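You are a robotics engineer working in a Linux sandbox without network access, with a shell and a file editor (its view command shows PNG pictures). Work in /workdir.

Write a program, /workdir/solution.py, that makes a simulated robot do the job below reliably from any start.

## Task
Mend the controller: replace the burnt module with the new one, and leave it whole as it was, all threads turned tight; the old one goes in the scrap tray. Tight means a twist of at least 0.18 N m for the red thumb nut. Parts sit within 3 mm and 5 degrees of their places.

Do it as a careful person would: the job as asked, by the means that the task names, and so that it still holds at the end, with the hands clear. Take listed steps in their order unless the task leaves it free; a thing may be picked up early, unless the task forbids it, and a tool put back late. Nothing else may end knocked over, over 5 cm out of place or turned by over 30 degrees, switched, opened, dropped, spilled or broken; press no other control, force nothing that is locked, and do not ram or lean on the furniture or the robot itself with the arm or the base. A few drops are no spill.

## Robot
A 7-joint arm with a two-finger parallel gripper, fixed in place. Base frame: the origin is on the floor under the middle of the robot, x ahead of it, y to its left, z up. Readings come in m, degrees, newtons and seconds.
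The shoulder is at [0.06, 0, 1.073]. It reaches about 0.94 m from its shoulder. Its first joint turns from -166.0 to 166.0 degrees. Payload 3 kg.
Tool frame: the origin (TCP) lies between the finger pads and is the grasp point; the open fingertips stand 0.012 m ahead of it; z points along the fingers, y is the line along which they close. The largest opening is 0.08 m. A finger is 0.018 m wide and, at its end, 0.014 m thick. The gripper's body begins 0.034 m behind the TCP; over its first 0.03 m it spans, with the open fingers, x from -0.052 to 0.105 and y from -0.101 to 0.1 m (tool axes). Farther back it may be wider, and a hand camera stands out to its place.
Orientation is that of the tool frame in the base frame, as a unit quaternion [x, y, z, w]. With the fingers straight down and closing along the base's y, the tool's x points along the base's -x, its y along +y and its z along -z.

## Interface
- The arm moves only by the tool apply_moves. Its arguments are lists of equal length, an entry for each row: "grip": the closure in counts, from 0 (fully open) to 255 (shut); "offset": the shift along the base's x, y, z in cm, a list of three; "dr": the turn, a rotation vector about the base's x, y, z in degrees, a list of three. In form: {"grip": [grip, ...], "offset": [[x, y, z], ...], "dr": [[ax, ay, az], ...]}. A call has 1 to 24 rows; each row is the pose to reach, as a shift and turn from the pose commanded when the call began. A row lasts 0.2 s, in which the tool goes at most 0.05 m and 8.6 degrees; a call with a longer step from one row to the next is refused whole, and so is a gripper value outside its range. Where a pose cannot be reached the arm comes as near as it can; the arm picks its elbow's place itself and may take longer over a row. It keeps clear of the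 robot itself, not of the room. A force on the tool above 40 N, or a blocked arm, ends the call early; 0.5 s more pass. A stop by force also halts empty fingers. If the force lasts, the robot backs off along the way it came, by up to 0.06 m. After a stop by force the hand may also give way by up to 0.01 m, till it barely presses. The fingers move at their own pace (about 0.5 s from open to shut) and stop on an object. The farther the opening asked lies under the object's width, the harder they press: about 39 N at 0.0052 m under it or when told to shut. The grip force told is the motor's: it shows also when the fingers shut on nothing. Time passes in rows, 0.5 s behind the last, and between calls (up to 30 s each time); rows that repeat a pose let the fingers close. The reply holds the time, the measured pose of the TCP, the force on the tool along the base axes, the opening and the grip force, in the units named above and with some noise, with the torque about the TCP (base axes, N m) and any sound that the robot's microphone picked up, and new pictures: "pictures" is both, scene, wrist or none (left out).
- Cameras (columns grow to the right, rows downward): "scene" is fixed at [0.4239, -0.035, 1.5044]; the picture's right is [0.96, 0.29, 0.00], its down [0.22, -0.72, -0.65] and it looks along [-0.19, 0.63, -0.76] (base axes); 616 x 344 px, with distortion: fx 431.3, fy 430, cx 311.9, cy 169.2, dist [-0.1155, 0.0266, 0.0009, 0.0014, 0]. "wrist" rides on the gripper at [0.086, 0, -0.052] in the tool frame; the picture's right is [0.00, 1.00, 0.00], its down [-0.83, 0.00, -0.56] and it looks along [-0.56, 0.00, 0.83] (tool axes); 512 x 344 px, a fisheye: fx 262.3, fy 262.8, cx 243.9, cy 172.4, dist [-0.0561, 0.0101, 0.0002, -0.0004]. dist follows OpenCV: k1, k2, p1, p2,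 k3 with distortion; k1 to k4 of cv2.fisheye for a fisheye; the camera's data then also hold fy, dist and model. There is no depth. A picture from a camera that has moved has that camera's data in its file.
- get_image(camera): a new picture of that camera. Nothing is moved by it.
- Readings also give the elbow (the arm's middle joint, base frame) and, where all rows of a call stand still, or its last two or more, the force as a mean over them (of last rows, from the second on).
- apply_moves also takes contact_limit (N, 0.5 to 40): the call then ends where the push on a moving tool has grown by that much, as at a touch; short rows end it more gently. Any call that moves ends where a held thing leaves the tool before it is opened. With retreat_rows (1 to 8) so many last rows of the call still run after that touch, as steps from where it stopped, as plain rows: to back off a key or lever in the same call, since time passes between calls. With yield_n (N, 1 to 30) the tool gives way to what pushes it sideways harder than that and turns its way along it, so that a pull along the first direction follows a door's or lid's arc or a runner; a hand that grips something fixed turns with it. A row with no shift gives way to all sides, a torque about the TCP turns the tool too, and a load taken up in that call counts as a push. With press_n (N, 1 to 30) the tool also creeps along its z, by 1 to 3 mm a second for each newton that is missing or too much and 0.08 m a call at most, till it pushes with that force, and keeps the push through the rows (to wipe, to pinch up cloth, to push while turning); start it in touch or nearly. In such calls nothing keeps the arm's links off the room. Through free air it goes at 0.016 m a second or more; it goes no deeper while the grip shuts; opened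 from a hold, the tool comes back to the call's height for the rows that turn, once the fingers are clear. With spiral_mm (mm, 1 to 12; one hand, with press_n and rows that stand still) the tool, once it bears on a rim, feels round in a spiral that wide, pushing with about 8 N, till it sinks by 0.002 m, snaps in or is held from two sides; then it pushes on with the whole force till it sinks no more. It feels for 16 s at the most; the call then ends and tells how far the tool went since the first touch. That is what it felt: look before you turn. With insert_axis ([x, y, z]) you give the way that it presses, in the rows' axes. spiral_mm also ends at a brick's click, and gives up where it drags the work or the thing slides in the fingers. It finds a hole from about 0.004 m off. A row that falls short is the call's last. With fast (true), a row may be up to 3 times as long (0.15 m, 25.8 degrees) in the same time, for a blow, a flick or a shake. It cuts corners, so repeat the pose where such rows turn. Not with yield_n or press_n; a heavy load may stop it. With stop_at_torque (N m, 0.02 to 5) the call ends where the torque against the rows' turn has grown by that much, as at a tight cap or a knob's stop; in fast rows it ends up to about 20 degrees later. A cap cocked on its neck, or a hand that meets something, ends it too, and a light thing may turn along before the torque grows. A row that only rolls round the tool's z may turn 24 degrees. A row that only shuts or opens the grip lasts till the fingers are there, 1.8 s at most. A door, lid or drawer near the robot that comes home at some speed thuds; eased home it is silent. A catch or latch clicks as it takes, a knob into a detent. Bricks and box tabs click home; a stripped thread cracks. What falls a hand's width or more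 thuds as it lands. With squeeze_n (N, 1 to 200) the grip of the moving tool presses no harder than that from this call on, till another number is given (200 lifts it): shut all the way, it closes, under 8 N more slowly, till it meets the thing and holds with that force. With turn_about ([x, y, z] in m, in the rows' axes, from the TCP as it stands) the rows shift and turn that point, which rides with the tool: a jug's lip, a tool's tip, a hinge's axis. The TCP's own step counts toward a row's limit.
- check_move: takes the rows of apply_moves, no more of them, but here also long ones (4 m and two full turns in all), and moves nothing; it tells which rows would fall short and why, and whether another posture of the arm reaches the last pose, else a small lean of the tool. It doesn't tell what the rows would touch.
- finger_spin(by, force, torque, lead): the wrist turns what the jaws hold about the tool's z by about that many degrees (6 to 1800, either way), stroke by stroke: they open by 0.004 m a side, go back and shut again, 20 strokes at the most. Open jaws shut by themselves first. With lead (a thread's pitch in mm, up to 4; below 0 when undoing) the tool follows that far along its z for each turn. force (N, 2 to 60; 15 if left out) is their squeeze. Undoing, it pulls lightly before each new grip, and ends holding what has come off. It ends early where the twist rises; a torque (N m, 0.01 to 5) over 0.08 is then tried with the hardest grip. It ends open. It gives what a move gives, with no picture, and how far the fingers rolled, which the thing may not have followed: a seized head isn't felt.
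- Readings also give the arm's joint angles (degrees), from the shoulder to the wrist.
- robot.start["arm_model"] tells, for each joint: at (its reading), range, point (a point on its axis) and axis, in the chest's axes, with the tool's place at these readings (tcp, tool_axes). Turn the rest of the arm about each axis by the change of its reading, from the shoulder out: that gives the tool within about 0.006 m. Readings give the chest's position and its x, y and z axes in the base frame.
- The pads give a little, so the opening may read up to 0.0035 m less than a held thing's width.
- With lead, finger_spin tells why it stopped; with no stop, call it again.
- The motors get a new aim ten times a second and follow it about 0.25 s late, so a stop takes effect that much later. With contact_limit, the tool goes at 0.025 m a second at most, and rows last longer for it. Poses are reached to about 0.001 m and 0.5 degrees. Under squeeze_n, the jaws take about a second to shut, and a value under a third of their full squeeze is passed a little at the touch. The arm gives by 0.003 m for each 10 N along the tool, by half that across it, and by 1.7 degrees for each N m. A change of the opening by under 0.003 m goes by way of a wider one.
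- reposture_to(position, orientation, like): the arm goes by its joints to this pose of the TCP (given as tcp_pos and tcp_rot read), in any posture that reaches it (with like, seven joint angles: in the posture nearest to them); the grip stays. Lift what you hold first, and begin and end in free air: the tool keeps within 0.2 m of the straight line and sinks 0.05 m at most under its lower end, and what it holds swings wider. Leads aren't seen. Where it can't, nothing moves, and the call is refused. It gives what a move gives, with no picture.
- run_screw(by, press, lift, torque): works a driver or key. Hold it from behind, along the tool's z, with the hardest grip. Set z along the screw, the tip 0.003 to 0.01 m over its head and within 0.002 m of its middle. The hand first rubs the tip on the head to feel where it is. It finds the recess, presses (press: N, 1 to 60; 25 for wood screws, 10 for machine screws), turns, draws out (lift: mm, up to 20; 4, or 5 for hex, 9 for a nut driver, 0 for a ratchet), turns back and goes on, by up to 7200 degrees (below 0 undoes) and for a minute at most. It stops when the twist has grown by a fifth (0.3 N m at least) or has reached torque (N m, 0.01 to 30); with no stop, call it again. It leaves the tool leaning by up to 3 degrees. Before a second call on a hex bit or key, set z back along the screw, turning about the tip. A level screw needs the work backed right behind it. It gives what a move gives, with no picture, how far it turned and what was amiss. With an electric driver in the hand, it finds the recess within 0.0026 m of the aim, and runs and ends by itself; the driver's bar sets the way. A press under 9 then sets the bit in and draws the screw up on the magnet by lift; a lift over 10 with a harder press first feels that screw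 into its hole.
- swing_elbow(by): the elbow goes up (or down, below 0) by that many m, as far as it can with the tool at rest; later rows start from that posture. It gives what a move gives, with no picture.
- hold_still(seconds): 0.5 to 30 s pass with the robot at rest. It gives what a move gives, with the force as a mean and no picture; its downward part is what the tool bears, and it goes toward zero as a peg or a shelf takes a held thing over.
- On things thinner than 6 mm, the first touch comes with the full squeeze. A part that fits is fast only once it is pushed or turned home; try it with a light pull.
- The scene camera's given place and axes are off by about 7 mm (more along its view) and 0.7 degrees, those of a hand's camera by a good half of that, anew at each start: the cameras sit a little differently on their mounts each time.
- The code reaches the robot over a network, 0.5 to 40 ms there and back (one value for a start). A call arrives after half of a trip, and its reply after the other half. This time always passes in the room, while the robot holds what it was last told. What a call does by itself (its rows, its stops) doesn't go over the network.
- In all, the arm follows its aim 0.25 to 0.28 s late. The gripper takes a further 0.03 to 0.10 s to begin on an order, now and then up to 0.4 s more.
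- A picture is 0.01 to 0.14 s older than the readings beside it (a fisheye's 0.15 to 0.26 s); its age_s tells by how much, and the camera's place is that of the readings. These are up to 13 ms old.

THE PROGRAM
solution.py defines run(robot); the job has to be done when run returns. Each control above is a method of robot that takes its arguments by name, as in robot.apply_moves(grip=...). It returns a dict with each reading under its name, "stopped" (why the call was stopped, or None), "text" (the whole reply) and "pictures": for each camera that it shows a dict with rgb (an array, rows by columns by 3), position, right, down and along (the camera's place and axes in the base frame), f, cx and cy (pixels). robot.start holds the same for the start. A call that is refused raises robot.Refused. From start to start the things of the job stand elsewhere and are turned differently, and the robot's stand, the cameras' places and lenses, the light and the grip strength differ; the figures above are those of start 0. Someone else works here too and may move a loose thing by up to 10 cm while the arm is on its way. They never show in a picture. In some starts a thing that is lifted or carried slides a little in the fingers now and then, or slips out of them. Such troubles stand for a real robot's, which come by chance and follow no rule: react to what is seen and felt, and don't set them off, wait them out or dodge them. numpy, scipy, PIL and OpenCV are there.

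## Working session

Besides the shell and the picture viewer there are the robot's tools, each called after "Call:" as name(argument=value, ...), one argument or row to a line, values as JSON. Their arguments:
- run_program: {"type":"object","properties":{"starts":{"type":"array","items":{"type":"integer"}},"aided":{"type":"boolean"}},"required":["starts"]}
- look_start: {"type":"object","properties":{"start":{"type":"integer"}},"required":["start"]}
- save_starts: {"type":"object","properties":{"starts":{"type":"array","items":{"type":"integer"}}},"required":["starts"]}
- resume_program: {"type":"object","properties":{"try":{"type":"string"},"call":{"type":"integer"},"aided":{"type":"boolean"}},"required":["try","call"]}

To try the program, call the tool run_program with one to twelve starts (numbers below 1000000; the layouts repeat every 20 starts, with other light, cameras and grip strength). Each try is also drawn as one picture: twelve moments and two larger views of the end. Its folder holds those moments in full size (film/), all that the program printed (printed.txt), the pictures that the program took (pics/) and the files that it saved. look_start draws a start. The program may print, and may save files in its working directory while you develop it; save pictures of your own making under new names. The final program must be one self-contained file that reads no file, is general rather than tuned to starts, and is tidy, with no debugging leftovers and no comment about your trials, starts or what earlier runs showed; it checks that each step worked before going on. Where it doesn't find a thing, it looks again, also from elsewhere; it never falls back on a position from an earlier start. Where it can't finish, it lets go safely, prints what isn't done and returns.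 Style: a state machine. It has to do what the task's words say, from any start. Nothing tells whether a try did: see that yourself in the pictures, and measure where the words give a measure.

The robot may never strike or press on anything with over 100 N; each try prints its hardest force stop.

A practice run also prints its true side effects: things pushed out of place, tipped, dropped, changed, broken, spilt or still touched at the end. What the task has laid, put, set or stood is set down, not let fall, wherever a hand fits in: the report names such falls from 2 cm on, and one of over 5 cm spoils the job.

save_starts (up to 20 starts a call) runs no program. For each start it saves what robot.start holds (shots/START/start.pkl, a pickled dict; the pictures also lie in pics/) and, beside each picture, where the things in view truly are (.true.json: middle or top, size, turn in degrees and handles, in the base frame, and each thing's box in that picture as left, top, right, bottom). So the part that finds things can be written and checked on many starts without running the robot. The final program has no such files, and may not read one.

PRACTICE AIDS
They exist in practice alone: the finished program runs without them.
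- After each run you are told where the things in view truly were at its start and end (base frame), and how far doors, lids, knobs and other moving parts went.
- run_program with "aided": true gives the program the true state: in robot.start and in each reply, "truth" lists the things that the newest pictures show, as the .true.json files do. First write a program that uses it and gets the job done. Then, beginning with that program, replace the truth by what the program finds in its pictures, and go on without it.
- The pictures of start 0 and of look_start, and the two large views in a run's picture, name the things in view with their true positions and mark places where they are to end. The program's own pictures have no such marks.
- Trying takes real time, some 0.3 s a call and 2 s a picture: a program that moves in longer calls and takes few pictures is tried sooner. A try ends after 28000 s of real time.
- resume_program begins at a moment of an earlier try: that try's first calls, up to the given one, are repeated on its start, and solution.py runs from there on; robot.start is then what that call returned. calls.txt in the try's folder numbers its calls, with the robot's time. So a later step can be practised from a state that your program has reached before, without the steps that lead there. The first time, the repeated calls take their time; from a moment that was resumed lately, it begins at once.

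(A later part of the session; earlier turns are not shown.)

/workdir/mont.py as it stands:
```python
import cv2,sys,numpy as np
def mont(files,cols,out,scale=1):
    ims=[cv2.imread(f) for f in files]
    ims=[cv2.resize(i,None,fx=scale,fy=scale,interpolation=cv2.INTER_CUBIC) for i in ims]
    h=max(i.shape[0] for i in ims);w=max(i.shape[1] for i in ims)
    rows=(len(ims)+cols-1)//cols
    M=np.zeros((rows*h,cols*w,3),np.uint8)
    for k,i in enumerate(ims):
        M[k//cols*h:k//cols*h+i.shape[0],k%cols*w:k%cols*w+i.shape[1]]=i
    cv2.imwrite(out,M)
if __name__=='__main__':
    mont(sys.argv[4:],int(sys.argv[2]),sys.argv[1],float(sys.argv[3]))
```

View /workdir/v/b.png

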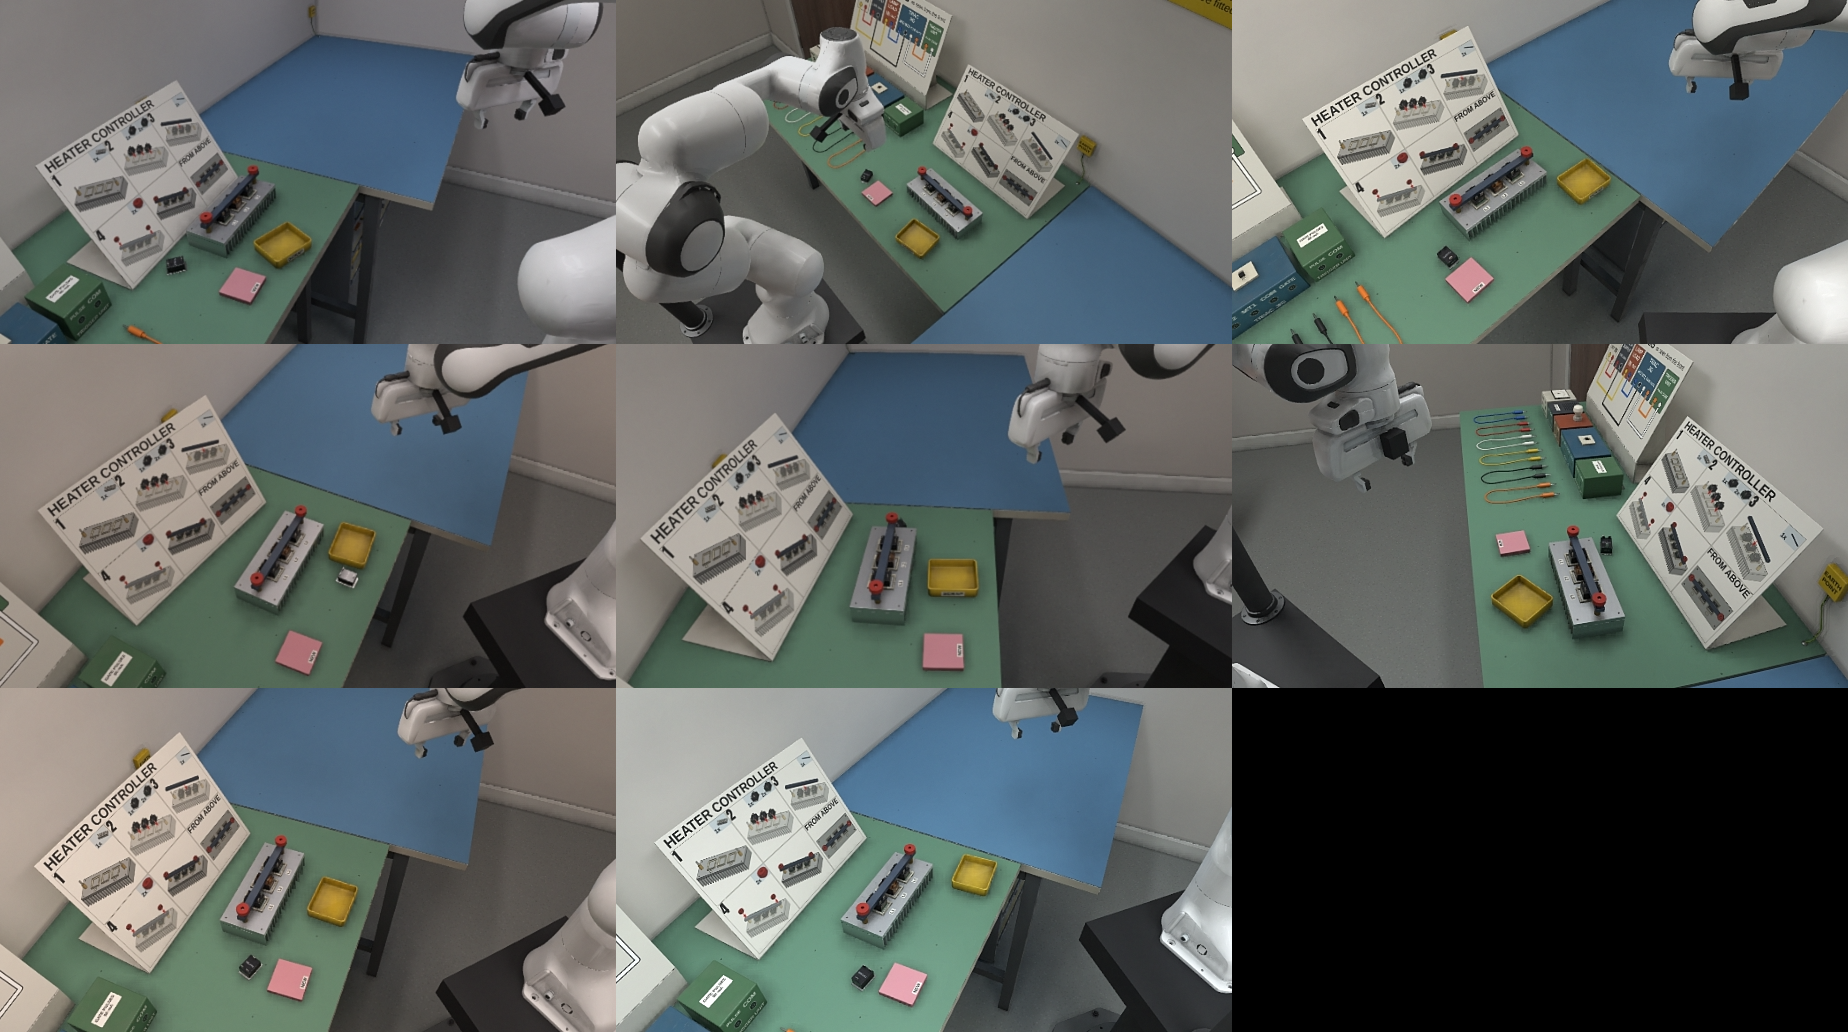

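```bash
cd /workdir; cat > explib.py <<'E'
import numpy as np, cv2, pickle, time
from scipy.spatial.transform import Rotation as Rot
def Rdown(yaw):
    return Rot.from_euler('z',yaw,degrees=True)*Rot.from_quat([0,1,0,0])
def counts(gap): return int(round(np.clip(255*(1-gap/0.08),0,255)))
class Arm:
    def __init__(s,robot):
        s.r=robot; s.last=robot.start; s.p=np.array(s.last['tcp_pos']); s.R=Rot.from_quat(s.last['tcp_rot']); s.g=0 if s.last['finger_gap']>0.075 else 255; s.n=0; s.truth=robot.start.get('truth')
    def take(s,rep,tag=''):
        s.last=rep
        if rep.get('truth'): s.truth=rep['truth']
        print(tag,'t=%.1f'%rep['time'],rep['tcp_pos'],'rot',np.round((Rot.from_quat(rep['tcp_rot'])*Rot.from_quat([0,1,0,0]).inv()).as_euler('xyz',degrees=True),2),'F',rep['ft_force'],'T',rep['torque'],'gap',rep['finger_gap'],rep['grasp_force'],'q7',rep['joint angles'][6],rep['stopped'] or '')
        return rep
    def sync(s):
        s.p=np.array(s.last['tcp_pos']); s.R=Rot.from_quat(s.last['tcp_rot'])
    def go(s,p=None,R=None,g=None,step=0.04,hold=0,verbose=False,**kw):
        p=s.p if p is None else np.array(p,float); R=s.R if R is None else R
        if g is not None: s.g=g
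        d=p-s.p; rv=(R*s.R.inv()).as_rotvec(degrees=True)
        n=max(1,int(np.ceil(max(np.linalg.norm(d)/step,np.linalg.norm(rv)/8.0))))
        fr=[(i+1)/n for i in range(n)]+[1.0]*hold
        done=0
        while fr:
            ch,fr=fr[:24],fr[24:]
            rep=s.r.apply_moves(grip=[s.g]*len(ch),offset=[(d*(f-done)*100).tolist() for f in ch],dr=[(rv*(f-done)).tolist() for f in ch],**kw)
            done=ch[-1]
            s.take(rep,'go')
            if verbose or rep['stopped']: print(rep['text'])
            if rep['stopped']: s.sync(); return rep
        s.p=p; s.R=R
        return rep
    def pic(s,name,cam='wrist'):
        rep=s.r.get_image(camera=cam)
        P=dict(rep['pictures'][cam]); P['tcp_pos']=s.last['tcp_pos']; P['tcp_rot']=s.last['tcp_rot']; P['truth']=rep.get('truth'); P['gap']=s.last['finger_gap']
        if s.n==0: print(rep.keys(), rep['text'])
        pickle.dump(P,open('x%02d_%s.pkl'%(s.n,name),'wb')); cv2.imwrite('x%02d_%s.png'%(s.n,name),P['rgb'][...,::-1]); s.n+=1
        return P
    def look(s,target,yaw,dist,tilt=34.0,name='v'):
        # camera axis through target; tilt = angle of the camera axis from the vertical
        R=Rdown(yaw)*Rot.from_euler('y',34.0-tilt,degrees=True)
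        cam=np.array(target)-dist*R.apply([-0.56,0,0.83])
        s.go(cam-R.apply([0.086,0,-0.052]),R,hold=1)
        return s.pic(name)
def thing(T,name): return [t for t in T if t['name']==name]
E
cat explib.py > solution.py; cat >> solution.py <<'E'
def run(robot):
    a=Arm(robot); T=a.truth
    b=thing(T,'clamp bar')[0]; c=np.array(b['centre']); yaw=b['yaw']
    m=np.array(thing(T,'new module')[0]['centre']); my=thing(T,'new module')[0]['yaw']
    u=np.array([np.cos(np.radians(yaw)),np.sin(np.radians(yaw)),0])
    a.look(c,yaw+90,0.33,25,'over')
    a.look(c,yaw+90,0.16,34,'front')
    a.look(c,yaw+90,0.145,45,'front45')
    a.look(c-0.098*u,yaw+90,0.15,45,'nutL')
    a.look(c,yaw+90,0.2,5,'top')
    a.look(c,yaw,0.16,34,'side')
    a.look(c,yaw+90,0.25,34,'side')
    a.look(m+[0,0,0.1],yaw+90,0.2,34,'newhigh')
    for d in (0,90,-90):
        a.look(m,my+d,0.15 if d==0 else 0.2,34,'new')
E
```

```text
(no output)
```

Call:
run_program(
  starts=[5],
  aided=true,
)

```text
start 5: the program ran to its end; ended at 31 s after 22 calls; force stops 0; side effects: none; picture: runs/002_start5/film.png
truly, at the start (base frame, m): power module middle [0.322, 0.633, 0.799], turned -45.0 degrees; new module middle [0.195, 0.744, 0.754], turned -159.0 degrees; power module middle [0.392, 0.562, 0.799], turned -45.0 degrees; clamp bar middle [0.357, 0.598, 0.81], turned -45.0 degrees; red thumb nut middle [0.288, 0.667, 0.822], turned -45.0 degrees; red thumb nut middle [0.426, 0.528, 0.822], turned -45.0 degrees; burnt module middle [0.357, 0.598, 0.799], turned -45.0 degrees; scrap tray top [0.334, 0.444, 0.744], turned -53.0 degrees; scrap tray middle [0.334, 0.444, 0.752], turned -53.0 degrees; pink foam pad middle [0.148, 0.629, 0.746], turned -42.0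 degrees; heater controller block middle [0.357, 0.598, 0.782], turned -45.0 degrees
truly, at the end (base frame, m): power module middle [0.322, 0.633, 0.799], turned -45.0 degrees; new module middle [0.195, 0.744, 0.754], turned -159.0 degrees; power module middle [0.392, 0.562, 0.799], turned -45.0 degrees; clamp bar middle [0.357, 0.598, 0.81], turned -45.0 degrees; red thumb nut middle [0.288, 0.667, 0.822], turned -45.0 degrees; red thumb nut middle [0.426, 0.528, 0.822], turned -45.0 degrees; burnt module middle [0.357, 0.598, 0.799], turned -45.0 degrees; scrap tray top [0.334, 0.444, 0.744], turned -53.0 degrees; pink foam pad middle [0.148, 0.629, 0.746], turned -42.0 degrees; orange plug middle [0.113, 0.843, 0.746], turned -45.0 degrees; heater controller block middle [0.357, 0.598, 0.782], turned -45.0 degrees; orange lead middle [0.022, 0.785, 0.743]; orange plug middle [0.079, 0.877, 0.746], turned -45.0 degrees; black plug middle [0.041, 0.909, 0.746], turned -45.0 degrees; black lead middle [-0.05, 0.852, 0.743]; black plug middle [0.007, 0.943, 0.746], turned -45.0 degrees
go t=2.1 [0.3125, 0.5549, 1.0448] rot [-2.00e-02  9.21e+00  4.52e+01] F [0.5, 0.5, 0.1] T [0.0, 0.01, 0.0] gap 0.0799 0.0 q7 18.0 
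dict_keys(['stopped', 'text', 'taken', 'truth', 'pictures']) taken
go t=3.9 [0.3523, 0.598, 0.89] rot [-1.100e-01  4.000e-02  4.513e+01] F [0.7, 0.0, 0.1] T [-0.04, 0.04, -0.03] gap 0.0799 0.0 q7 17.3 
go t=5.1 [0.3499, 0.5942, 0.879] rot [ -0.06 -10.91  45.15] F [0.2, 0.0, -0.8] T [0.01, 0.0, 0.04] gap 0.0799 0.0 q7 21.5 
go t=6.4 [0.2755, 0.6586, 0.88] rot [  0.06 -10.95  44.99] F [0.1, 0.6, 0.1] T [0.01, 0.04, -0.01] gap 0.0799 0.0 q7 31.2 
go t=9.1 [0.3823, 0.6186, 0.9217] rot [-0.22 28.91 44.86] F [-0.4, 0.0, 0.6] T [0.0, -0.01, 0.0] gap 0.0799 0.1 q7 15.6 
go t=12.2 [0.3544, 0.6002, 0.8905] rot [ -0.09   0.21 -45.03] F [0.0, -0.5, -0.1] T [0.0, 0.01, 0.0] gap 0.0799 0.1 q7 100.0 
go t=15.4 [0.3181, 0.5607, 0.9667] rot [-0.19 -0.17 45.13] F [0.0, -0.5, -0.8] T [0.01, 0.01, -0.02] gap 0.0799 0.0 q7 18.6 
go t=17.5 [0.1761, 0.7231, 0.9656] rot [-0.19 -0.17 45.03] F [0.3, 0.3, 0.2] T [-0.02, 0.01, 0.0] gap 0.0799 0.1 q7 34.9 
go t=22.3 [0.1929, 0.7428, 0.8263] rot [ 2.5000e-01  7.0000e-02 -1.5913e+02] F [0.4, -0.5, -0.2] T [0.05, -0.02, -0.01] gap 0.0799 0.1 q7 -110.9 
go t=25.4 [0.186, 0.7679, 0.8684] rot [  0.19   0.13 -69.06] F [0.1, 0.3, 0.0] T [0.02, 0.04, 0.0] gap 0.0799 0.2 q7 -197.2 
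go t=30.8 [0.2045, 0.7193, 0.8685] rot [-9.0000e-02 -6.0000e-02  1.1119e+02] F [0.3, 0.7, 0.6] T [0.07, 0.0, -0.02] gap 0.0799 0.0 q7 -28.7
```

```bash
cd /workdir; ls runs/002_start5 runs/002_start5/*/ ; cat runs/002_start5/calls.txt | cut -c1-200 | head -8; python3 mont.py v/a.png 2 1.8 runs/002_start5/x0[0-5]*.png;  python3 mont.py v/b.png 2 1.8 runs/002_start5/x0[7-9]*.png runs/002_start5/x10*.png
```

```text
runs/002_start5:
calls.txt
film
film.png
pics
printed.txt
solution.py
x00_over.pkl
x00_over.png
x01_front.pkl
x01_front.png
x02_front45.pkl
x02_front45.png
x03_nutL.pkl
x03_nutL.png
x04_top.pkl
x04_top.png
x05_side.pkl
x05_side.png
x06_side.pkl
x06_side.png
x07_newhigh.pkl
x07_newhigh.png
x08_new.pkl
x08_new.png
x09_new.pkl
x09_new.png
x10_new.pkl
x10_new.png

runs/002_start5/film/:
00_0s.png
01_5s.png
02_5s.png
03_12s.png
04_12s.png
05_18s.png
06_18s.png
07_25s.png
08_25s.png
09_31s.png
10_31s.png
11_31s.png

runs/002_start5/pics/:
000_scene.json
000_scene.png
000_wrist.json
000_wrist.png
002_wrist.json
002_wrist.png
004_wrist.json
004_wrist.png
007_wrist.json
007_wrist.png
009_wrist.json
009_wrist.png
011_wrist.json
011_wrist.png
014_wrist.json
014_wrist.png
016_wrist.json
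016_wrist.png
019_wrist.json
019_wrist.png
021_wrist.json
021_wrist.png
024_wrist.json
024_wrist.png
027_wrist.json
027_wrist.png
1 2.1 s apply_moves
2 2.1 s get_image
3 3.9 s apply_moves
4 3.9 s get_image
5 5.1 s apply_moves
6 5.1 s get_image
7 6.4 s apply_moves
8 6.4 s get_image
```

View /workdir/v/a.png

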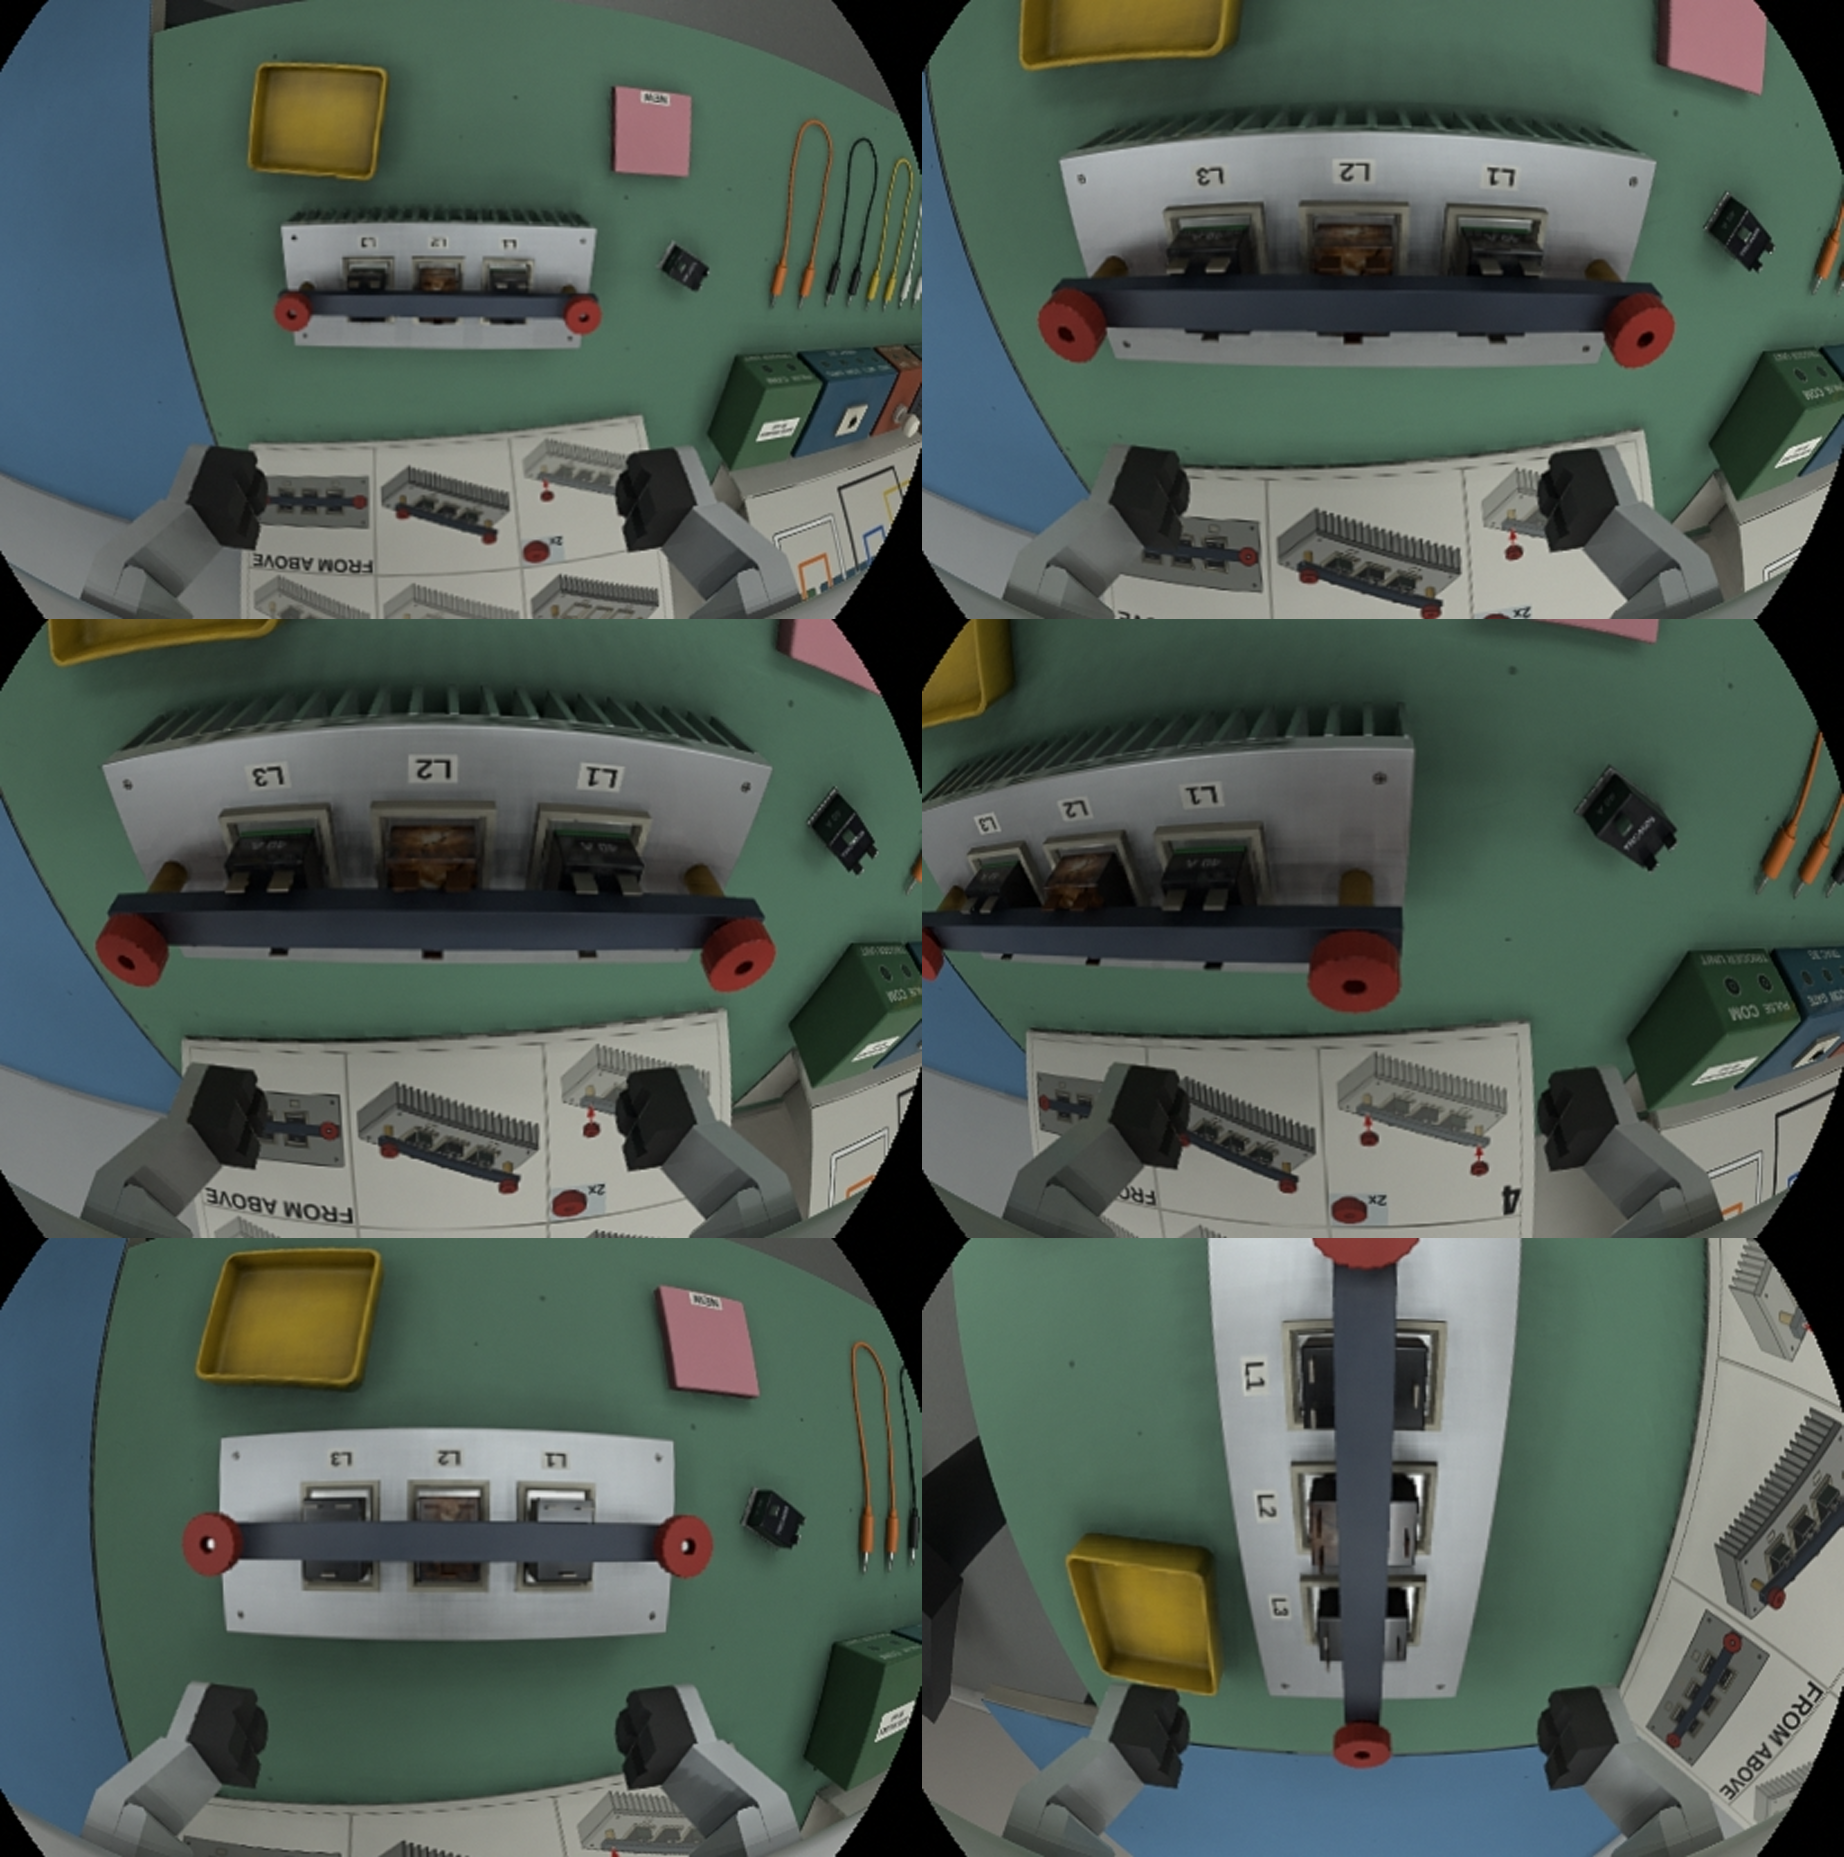

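View /workdir/v/b.png

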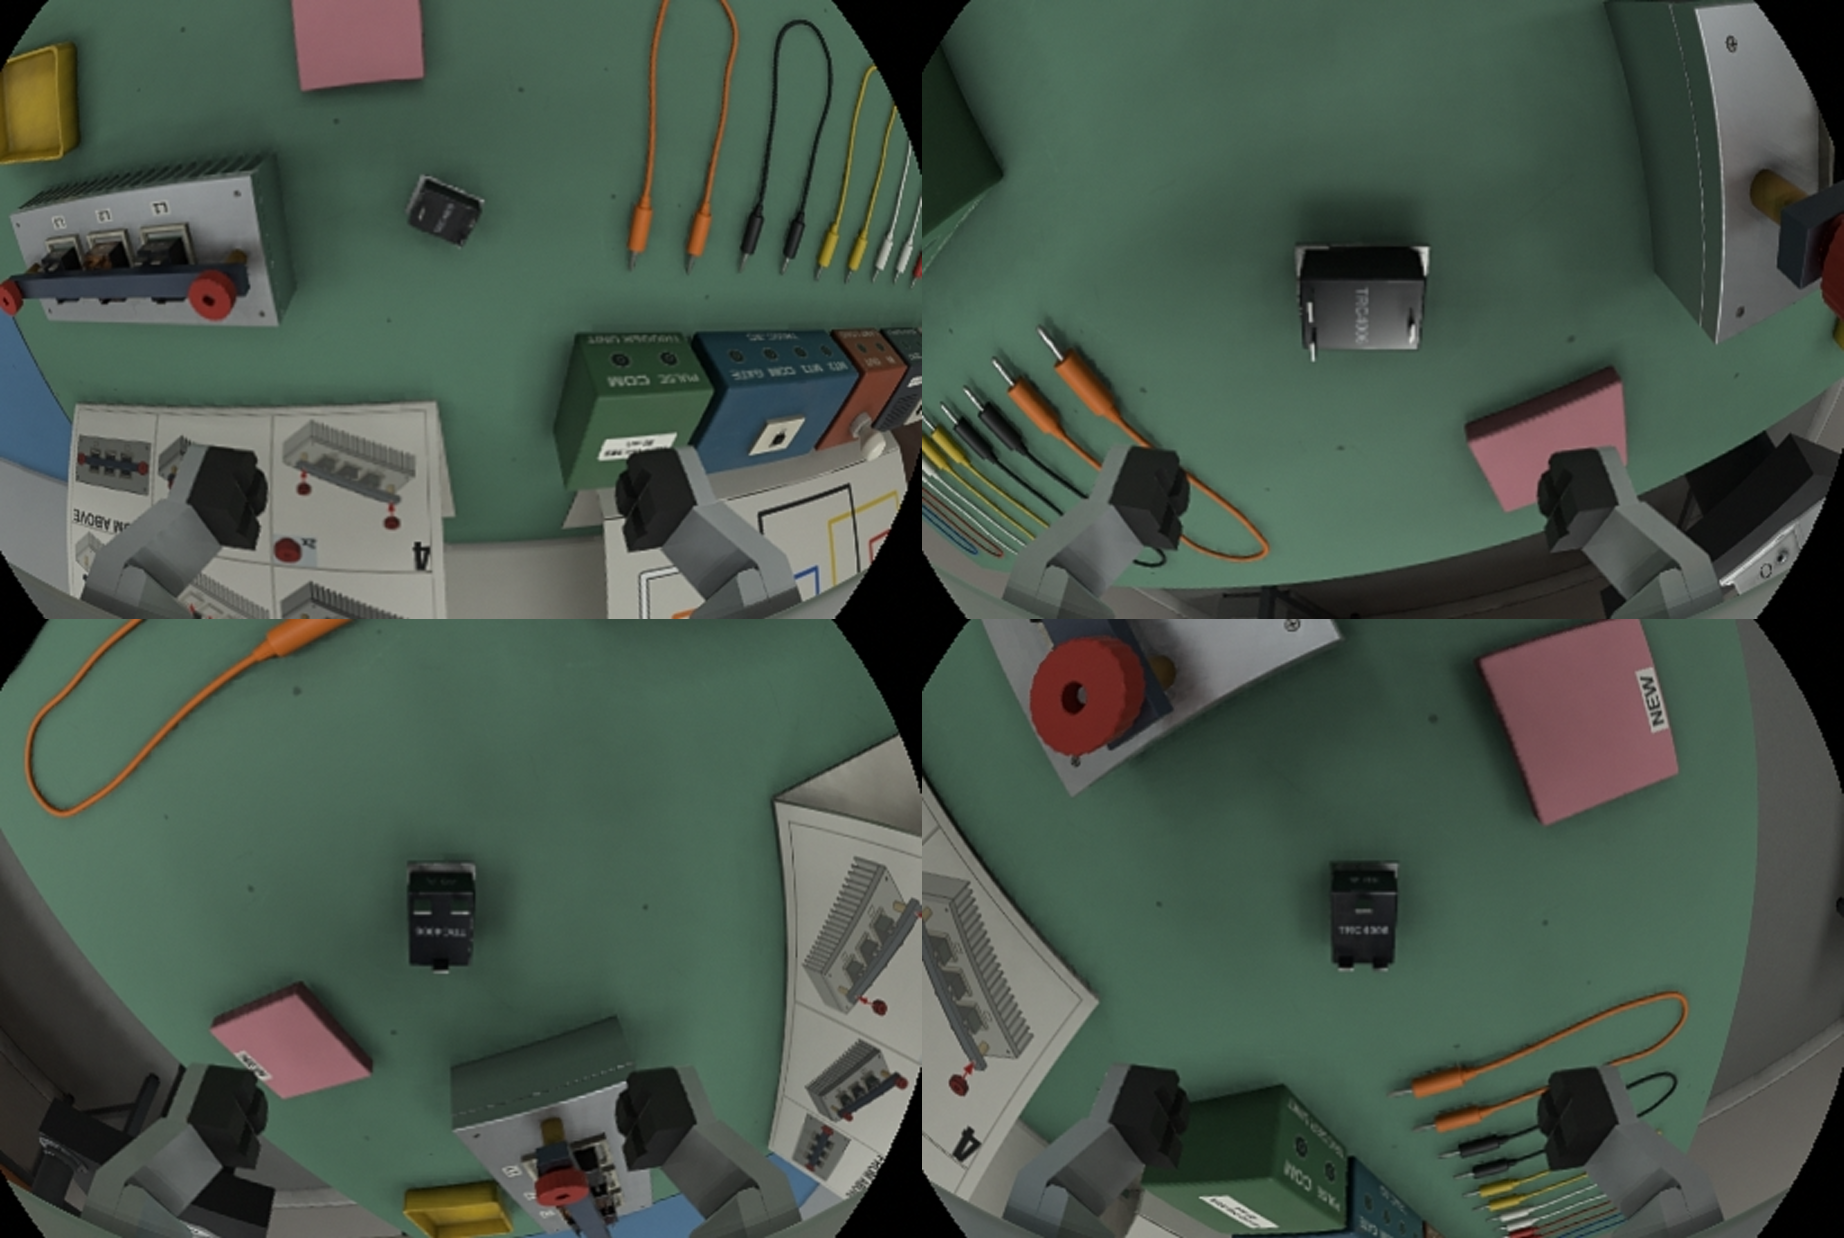

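```bash
cd /workdir; cat explib.py > solution.py; cat >> solution.py <<'E'
def run(robot):
    a=Arm(robot); T=a.truth
    b=thing(T,'clamp bar')[0]; c=np.array(b['centre']); yaw=b['yaw']
    u=np.array([np.cos(np.radians(yaw)),np.sin(np.radians(yaw)),0]); n=np.array([-u[1],u[0],0])
    R=Rdown(yaw+90)
    for k,sg in enumerate((-1,1)):
        p=c+sg*0.098*u
        a.go([p[0],p[1],0.90],R,g=counts(0.05),hold=1)
        a.go([p[0],p[1],0.830],R,hold=1,step=0.02)
        a.pic('atnut')
        for i in range(4):
            rep=robot.finger_spin(by=-1800,lead=-1.0,force=20,torque=1.0)
            a.take(rep,'spin'); print(rep['text']); a.sync()
            if rep['finger_gap']<0.028: break
        a.g=255
        a.pic('spun')
        print([t for t in a.truth if 'nut' in t['name']])
        a.go(a.p+[0,0,0.04],step=0.01)
        a.go(None,R)
        a.pic('lift')
        print([t for t in a.truth if 'nut' in t['name']])
        q=c-n*0.10+u*(-0.10+0.05*k)
        a.go([q[0],q[1],0.88])
        a.go([q[0],q[1],0.77])
        a.go([q[0],q[1],0.745],contact_limit=4,step=0.005)
        a.go(g=counts(0.05),hold=2)
        a.go([q[0],q[1],0.81],hold=1)
        a.pic('parked')
        a.go([q[0],q[1],0.90])
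    a.look(c-0.098*u,yaw+90,0.15,45,'studL')
    a.look(c,yaw+90,0.2,5,'top')
E
```

```text
(no output)
```

Call:
run_program(
  starts=[5],
  aided=true,
)

```text
start 5: the program ran to its end; ended at 202 s after 36 calls; force stops 1, the hardest at 40 N; side effects: none; picture: runs/003_start5/film.png
truly, at the start (base frame, m): power module middle [0.322, 0.633, 0.799], turned -45.0 degrees; new module middle [0.195, 0.744, 0.754], turned -159.0 degrees; power module middle [0.392, 0.562, 0.799], turned -45.0 degrees; clamp bar middle [0.357, 0.598, 0.81], turned -45.0 degrees; red thumb nut middle [0.288, 0.667, 0.822], turned -45.0 degrees; red thumb nut middle [0.426, 0.528, 0.822], turned -45.0 degrees; burnt module middle [0.357, 0.598, 0.799], turned -45.0 degrees; scrap tray top [0.334, 0.444, 0.744], turned -53.0 degrees; scrap tray middle [0.334, 0.444, 0.752], turned -53.0 degrees; pink foam pad middle [0.148, 0.629, 0.746], turned -42.0 degrees; heater controller block middle [0.357, 0.598, 0.782], turned -45.0 degrees
truly, at the end (base frame, m): power module middle [0.322, 0.635, 0.799], turned -45.0 degrees; new module middle [0.195, 0.744, 0.754], turned -159.0 degrees; power module middle [0.392, 0.563, 0.799], turned -46.0 degrees; clamp bar middle [0.357, 0.599, 0.81], turned -46.0 degrees; red thumb nut middle [0.215, 0.597, 0.747], turned 41.0 degrees; red thumb nut middle [0.426, 0.529, 0.822], turned -46.0 degrees; burnt module middle [0.357, 0.599, 0.799], turned -46.0 degrees; scrap tray top [0.334, 0.444, 0.744], turned -53.0 degrees; heater controller block middle [0.357, 0.599, 0.782], turned -45.0 degrees; pink foam pad middle [0.148, 0.629, 0.746], turned -42.0 degrees; scrap tray middle [0.334, 0.444, 0.752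], turned -53.0 degrees; orange lead middle [0.022, 0.785, 0.743]; leaflet middle [0.538, 0.8, 0.873], turned -39.0 degrees; black lead middle [-0.05, 0.852, 0.743]
74, 0.755]}, {'name': 'red thumb nut', 'centre': [0.426, 0.529, 0.822], 'size': [0.026, 0.026, 0.015], 'yaw': -46.0, 'tilt': 0, 'foot_top_z': [0.815, 0.83]}]
go t=193.7 [0.2402, 0.5905, 0.8676] rot [  0.25   0.33 -37.09] F [0.5, -0.6, 0.6] T [0.02, 0.0, -0.01] gap 0.0 32.5 q7 -208.4 
go t=194.4 [0.2402, 0.5904, 0.8673] rot [  0.25   0.33 -37.09] F [0.2, 0.9, -0.5] T [-0.01, 0.04, -0.02] gap 0.0 31.8 q7 -208.4 
[{'name': 'red thumb nut', 'centre': [0.215, 0.597, 0.747], 'size': [0.026, 0.026, 0.015], 'yaw': 41.0, 'tilt': 0, 'foot_top_z': [0.74, 0.755]}, {'name': 'red thumb nut', 'centre': [0.426, 0.529, 0.822], 'size': [0.026, 0.026, 0.015], 'yaw': -46.0, 'tilt': 0, 'foot_top_z': [0.815, 0.83]}]
go t=195.2 [0.2492, 0.5631, 0.8805] rot [  0.36   0.36 -37.09] F [0.5, 0.1, -0.6] T [0.01, -0.02, -0.02] gap 0.0 32.4 q7 -208.4 
go t=196.3 [0.2472, 0.561, 0.7754] rot [  1.49   0.26 -36.98] F [1.6, 2.1, 8.2] T [0.53, -0.45, 0.04] gap 0.0 32.7 q7 -207.1 
go t=197.2 [0.2472, 0.5612, 0.7743] rot [  2.32   0.29 -36.97] F [-0.8, -1.7, 2.5] T [0.22, -0.16, -0.06] gap 0.0 32.4 q7 -206.7 stopped in row 2: the force on the tool changed by as much as was asked; the commanded pose now lies on the row's line, as far along as the tool got
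time: 197.2
tcp_pos: [0.2472, 0.5612, 0.7743]
tcp_rot: [0.317, 0.948, 0.02, 0.004]
ft_force: [-0.8, -1.7, 2.5]
torque: [0.22, -0.16, -0.06]
finger_gap: 0.0
grasp_force: 32.4
joint angles: [5.5, 81.9, 73.9, 111.6, -90.2, 70.8, -206.7]
elbow: [0.365, 0.11, 1.0955]
joints allow a turn about the tool's z of: [320.0, 0.0]
chest position: [-0.0, -0.0001, 1.0729]
chest axes: [[1.0, 0.0, -0.0001], [0.0, 1.0, 0.0], [0.0001, 0.0, 1.0]]
stops so far: 1, the hardest at 40 N
stopped in row 2: the force on the tool changed by as much as was asked; the commanded pose now lies on the row's line, as far along as the tool got
go t=198.6 [0.2474, 0.5613, 0.7749] rot [  1.88   0.15 -36.98] F [0.2, 0.2, 0.6] T [0.01, 0.01, -0.03] gap 0.0501 0.0 q7 -206.8 
go t=199.5 [0.2502, 0.5642, 0.8111] rot [  1.88   0.15 -36.98] F [0.3, 0.1, 0.1] T [0.02, -0.01, 0.03] gap 0.0501 0.1 q7 -207.7 
go t=200.7 [0.2506, 0.5644, 0.8988] rot [  1.96   0.29 -36.97] F [-0.5, -0.7, -0.2] T [0.01, 0.05, -0.02] gap 0.0501 0.1 q7 -208.6 
go t=201.4 [0.2509, 0.5655, 0.898] rot [  1.85   0.25 -36.47] F [0.9, 0.2, -0.9] T [0.01, 0.0, 0.01] gap 0.0501 0.0 q7 -208.7 
go t=202.2 [0.2517, 0.5653, 0.8987] rot [  1.34   0.32 -36.47] F [-0.7, 0.4, -0.1] T [-0.04, 0.0, 0.01] gap 0.0501 0.1 q7 -208.8
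```

```bash
cd /workdir; cat runs/003_start5/printed.txt | cut -c1-420 | grep -v -e chest -e elbow -e '^tcp_' -e '^time' -e '^ft_f' -e '^torque' -e '^finger_gap' -e '^grasp'| head -90;  python3 mont.py v/a.png 3 1.2 runs/003_start5/x*.png
```

```text
go t=2.5 [0.2873, 0.667, 0.8997] rot [-4.000e-02 -1.100e-01  4.513e+01] F [0.5, 0.4, 0.0] T [0.01, 0.01, 0.0] gap 0.0499 0.1 q7 28.5 
go t=4.0 [0.2872, 0.6692, 0.831] rot [ 2.000e-02 -2.600e-01  4.503e+01] F [-0.2, -0.9, 0.6] T [-0.04, 0.01, 0.03] gap 0.0499 0.0 q7 29.1 
dict_keys(['stopped', 'text', 'taken', 'truth', 'pictures']) taken
spin t=70.3 [0.2873, 0.6669, 0.8342] rot [  0.85   0.21 -74.56] F [-0.5, 0.3, 0.6] T [0.0, -0.03, 0.01] gap 0.039 0.2 q7 -189.7 
mean force: [-0.02, 0.01, 0.05]
joint angles: [35.2, 56.9, 47.1, 86.6, -47.5, 57.3, -189.7]
fingers rolled: -960.0
strokes: 6
spin t=144.2 [0.2872, 0.6669, 0.8376] rot [  0.13   0.39 -74.56] F [-0.7, 1.5, 0.1] T [-0.01, 0.0, 0.02] gap 0.0399 0.1 q7 -189.8 
mean force: [-0.08, -0.18, 0.15]
joint angles: [34.5, 57.0, 48.1, 86.6, -47.5, 57.8, -189.8]
fingers rolled: -900.0
strokes: 6
spin t=175.4 [0.2867, 0.6672, 0.8444] rot [  0.11   0.8  -74.72] F [-0.4, -0.7, 0.4] T [0.02, -0.03, 0.01] gap 0.025 20.4 q7 -189.9 it has come off its thread and is still held
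joint angles: [34.0, 56.5, 48.6, 86.9, -47.1, 57.8, -189.9]
fingers rolled: -360.0
strokes: 3
stopped: it has come off its thread and is still held
[{'name': 'red thumb nut', 'centre': [0.287, 0.667, 0.834], 'size': [0.026, 0.026, 0.015], 'yaw': 13.0, 'tilt': 0, 'foot_top_z': [0.826, 0.841]}, {'name': 'red thumb nut', 'centre': [0.426, 0.529, 0.822], 'size': [0.026, 0.026, 0.015], 'yaw': -45.0, 'tilt': 0, 'foot_top_z': [0.815, 0.83]}]
go t=176.9 [0.2874, 0.6669, 0.8863] rot [  0.11   0.8  -74.72] F [0.9, 0.2, -0.4] T [0.0, -0.02, -0.04] gap 0.0245 40.4 q7 -191.0 
go t=178.5 [0.2873, 0.6661, 0.885] rot [  0.15   0.81 -47.03] F [-0.9, 0.3, -0.7] T [-0.03, -0.02, 0.0] gap 0.0245 40.0 q7 -208.4 
[{'name': 'red thumb nut', 'centre': [0.287, 0.666, 0.874], 'size': [0.026, 0.026, 0.015], 'yaw': 41.0, 'tilt': 0, 'foot_top_z': [0.867, 0.882]}, {'name': 'red thumb nut', 'centre': [0.426, 0.529, 0.822], 'size': [0.026, 0.026, 0.015], 'yaw': -45.0, 'tilt': 0, 'foot_top_z': [0.815, 0.83]}]
go t=179.7 [0.2165, 0.5963, 0.8782] rot [  0.09   0.66 -46.52] F [0.3, -0.2, 0.4] T [0.0, -0.02, -0.01] gap 0.0245 40.7 q7 -196.9 
go t=181.0 [0.2158, 0.5963, 0.7758] rot [  1.44   1.   -46.76] F [-0.3, -1.6, -0.5] T [0.08, -0.01, 0.04] gap 0.0245 40.5 q7 -195.5 stopped in row 3: the force on the tool passed its limit at 40 N (the readings are from after the stop); the commanded pose is now the measured one
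joint angles: [12.8, 82.6, 74.0, 106.0, -88.2, 71.4, -195.5]
joints allow a turn about the tool's z of: [360.0, -10.0]
stops so far: 1, the hardest at 40 N
stopped in row 3: the force on the tool passed its limit at 40 N (the readings are from after the stop); the commanded pose is now the measured one
go t=181.7 [0.2153, 0.5967, 0.7761] rot [  0.78   1.09 -47.02] F [-2.6, -4.6, 2.2] T [0.37, -0.21, -0.21] gap 0.0245 41.0 q7 -195.8 stopped in row 1: the force on the tool changed by as much as was asked; the commanded pose now lies on the row's line, as far along as the tool got
joint angles: [13.0, 82.8, 74.1, 105.5, -87.6, 71.6, -195.8]
joints allow a turn about the tool's z of: [360.0, -10.0]
stops so far: 1, the hardest at 40 N
stopped in row 1: the force on the tool changed by as much as was asked; the commanded pose now lies on the row's line, as far along as the tool got
go t=183.4 [0.215, 0.5966, 0.7757] rot [  0.78   1.09 -47.02] F [-0.5, -0.2, -0.4] T [0.0, -0.01, 0.0] gap 0.0497 0.1 q7 -195.7 
go t=184.3 [0.2131, 0.5983, 0.8092] rot [  0.07   0.41 -46.52] F [0.0, 0.5, 1.1] T [0.0, -0.05, -0.01] gap 0.0497 0.1 q7 -196.6 
go t=185.5 [0.2146, 0.5979, 0.8978] rot [  0.23   0.35 -46.52] F [-0.8, 0.0, 0.8] T [0.05, 0.07, 0.0] gap 0.0497 0.1 q7 -197.7 
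go t=186.5 [0.2394, 0.5909, 0.8973] rot [  0.22   0.43 -36.62] F [0.7, 0.0, -0.3] T [0.02, -0.01, 0.0] gap 0.0497 0.0 q7 -208.9 
go t=188.0 [0.2411, 0.5893, 0.8273] rot [  0.15   0.29 -36.62] F [0.1, 0.4, -0.2] T [-0.01, -0.02, 0.02] gap 0.0497 0.0 q7 -208.9 
spin t=192.2 [0.2417, 0.5895, 0.8278] rot [  0.25   0.33 -37.09] F [0.8, -0.2, -0.2] T [0.02, 0.0, -0.02] gap 0.0 32.6 q7 -208.5 the jaws are shut, and hold nothing
mean force: [-0.07, -0.07, 0.09]
joint angles: [8.0, 89.6, 85.1, 106.3, -91.0, 84.8, -208.5]
stops so far: 1, the hardest at 40 N
fingers rolled: 0.0
strokes: 0
stopped: the jaws are shut, and hold nothing
[{'name': 'red thumb nut', 'centre': [0.215, 0.597, 0.747], 'size': [0.026, 0.026, 0.015], 'yaw': 41.0, 'tilt': 0, 'foot_top_z': [0.74, 0.755]}, {'name': 'red thumb nut', 'centre': [0.426, 0.529, 0.822], 'size': [0.026, 0.026, 0.015], 'yaw': -46.0, 'tilt': 0, 'foot_top_z': [0.815, 0.83]}]
go t=193.7 [0.2402, 0.5905, 0.8676] rot [  0.25   0.33 -37.09] F [0.5, -0.6, 0.6] T [0.02, 0.0, -0.01] gap 0.0 32.5 q7 -208.4 
go t=194.4 [0.2402, 0.5904, 0.8673] rot [  0.25   0.33 -37.09] F [0.2, 0.9, -0.5] T [-0.01, 0.04, -0.02] gap 0.0 31.8 q7 -208.4 
[{'name': 'red thumb nut', 'centre': [0.215, 0.597, 0.747], 'size': [0.026, 0.026, 0.015], 'yaw': 41.0, 'tilt': 0, 'foot_top_z': [0.74, 0.755]}, {'name': 'red thumb nut', 'centre': [0.426, 0.529, 0.822], 'size': [0.026, 0.026, 0.015], 'yaw': -46.0, 'tilt': 0, 'foot_top_z': [0.815, 0.83]}]
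go t=195.2 [0.2492, 0.5631, 0.8805] rot [  0.36   0.36 -37.09] F [0.5, 0.1, -0.6] T [0.01, -0.02, -0.02] gap 0.0 32.4 q7 -208.4 
go t=196.3 [0.2472, 0.561, 0.7754] rot [  1.49   0.26 -36.98] F [1.6, 2.1, 8.2] T [0.53, -0.45, 0.04] gap 0.0 32.7 q7 -207.1 
go t=197.2 [0.2472, 0.5612, 0.7743] rot [  2.32   0.29 -36.97] F [-0.8, -1.7, 2.5] T [0.22, -0.16, -0.06] gap 0.0 32.4 q7 -206.7 stopped in row 2: the force on the tool changed by as much as was asked; the commanded pose now lies on the row's line, as far along as the tool got
joint angles: [5.5, 81.9, 73.9, 111.6, -90.2, 70.8, -206.7]
joints allow a turn about the tool's z of: [320.0, 0.0]
stops so far: 1, the hardest at 40 N
stopped in row 2: the force on the tool changed by as much as was asked; the commanded pose now lies on the row's line, as far along as the tool got
go t=198.6 [0.2474, 0.5613, 0.7749] rot [  1.88   0.15 -36.98] F [0.2, 0.2, 0.6] T [0.01, 0.01, -0.03] gap 0.0501 0.0 q7 -206.8 
go t=199.5 [0.2502, 0.5642, 0.8111] rot [  1.88   0.15 -36.98] F [0.3, 0.1, 0.1] T [0.02, -0.01, 0.03] gap 0.0501 0.1 q7 -207.7 
go t=200.7 [0.2506, 0.5644, 0.8988] rot [  1.96   0.29 -36.97] F [-0.5, -0.7, -0.2] T [0.01, 0.05, -0.02] gap 0.0501 0.1 q7 -208.6 
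go t=201.4 [0.2509, 0.5655, 0.898] rot [  1.85   0.25 -36.47] F [0.9, 0.2, -0.9] T [0.01, 0.0, 0.01] gap 0.0501 0.0 q7 -208.7 
go t=202.2 [0.2517, 0.5653, 0.8987] rot [  1.34   0.32 -36.47] F [-0.7, 0.4, -0.1] T [-0.04, 0.0, 0.01] gap 0.0501 0.1 q7 -208.8 
```

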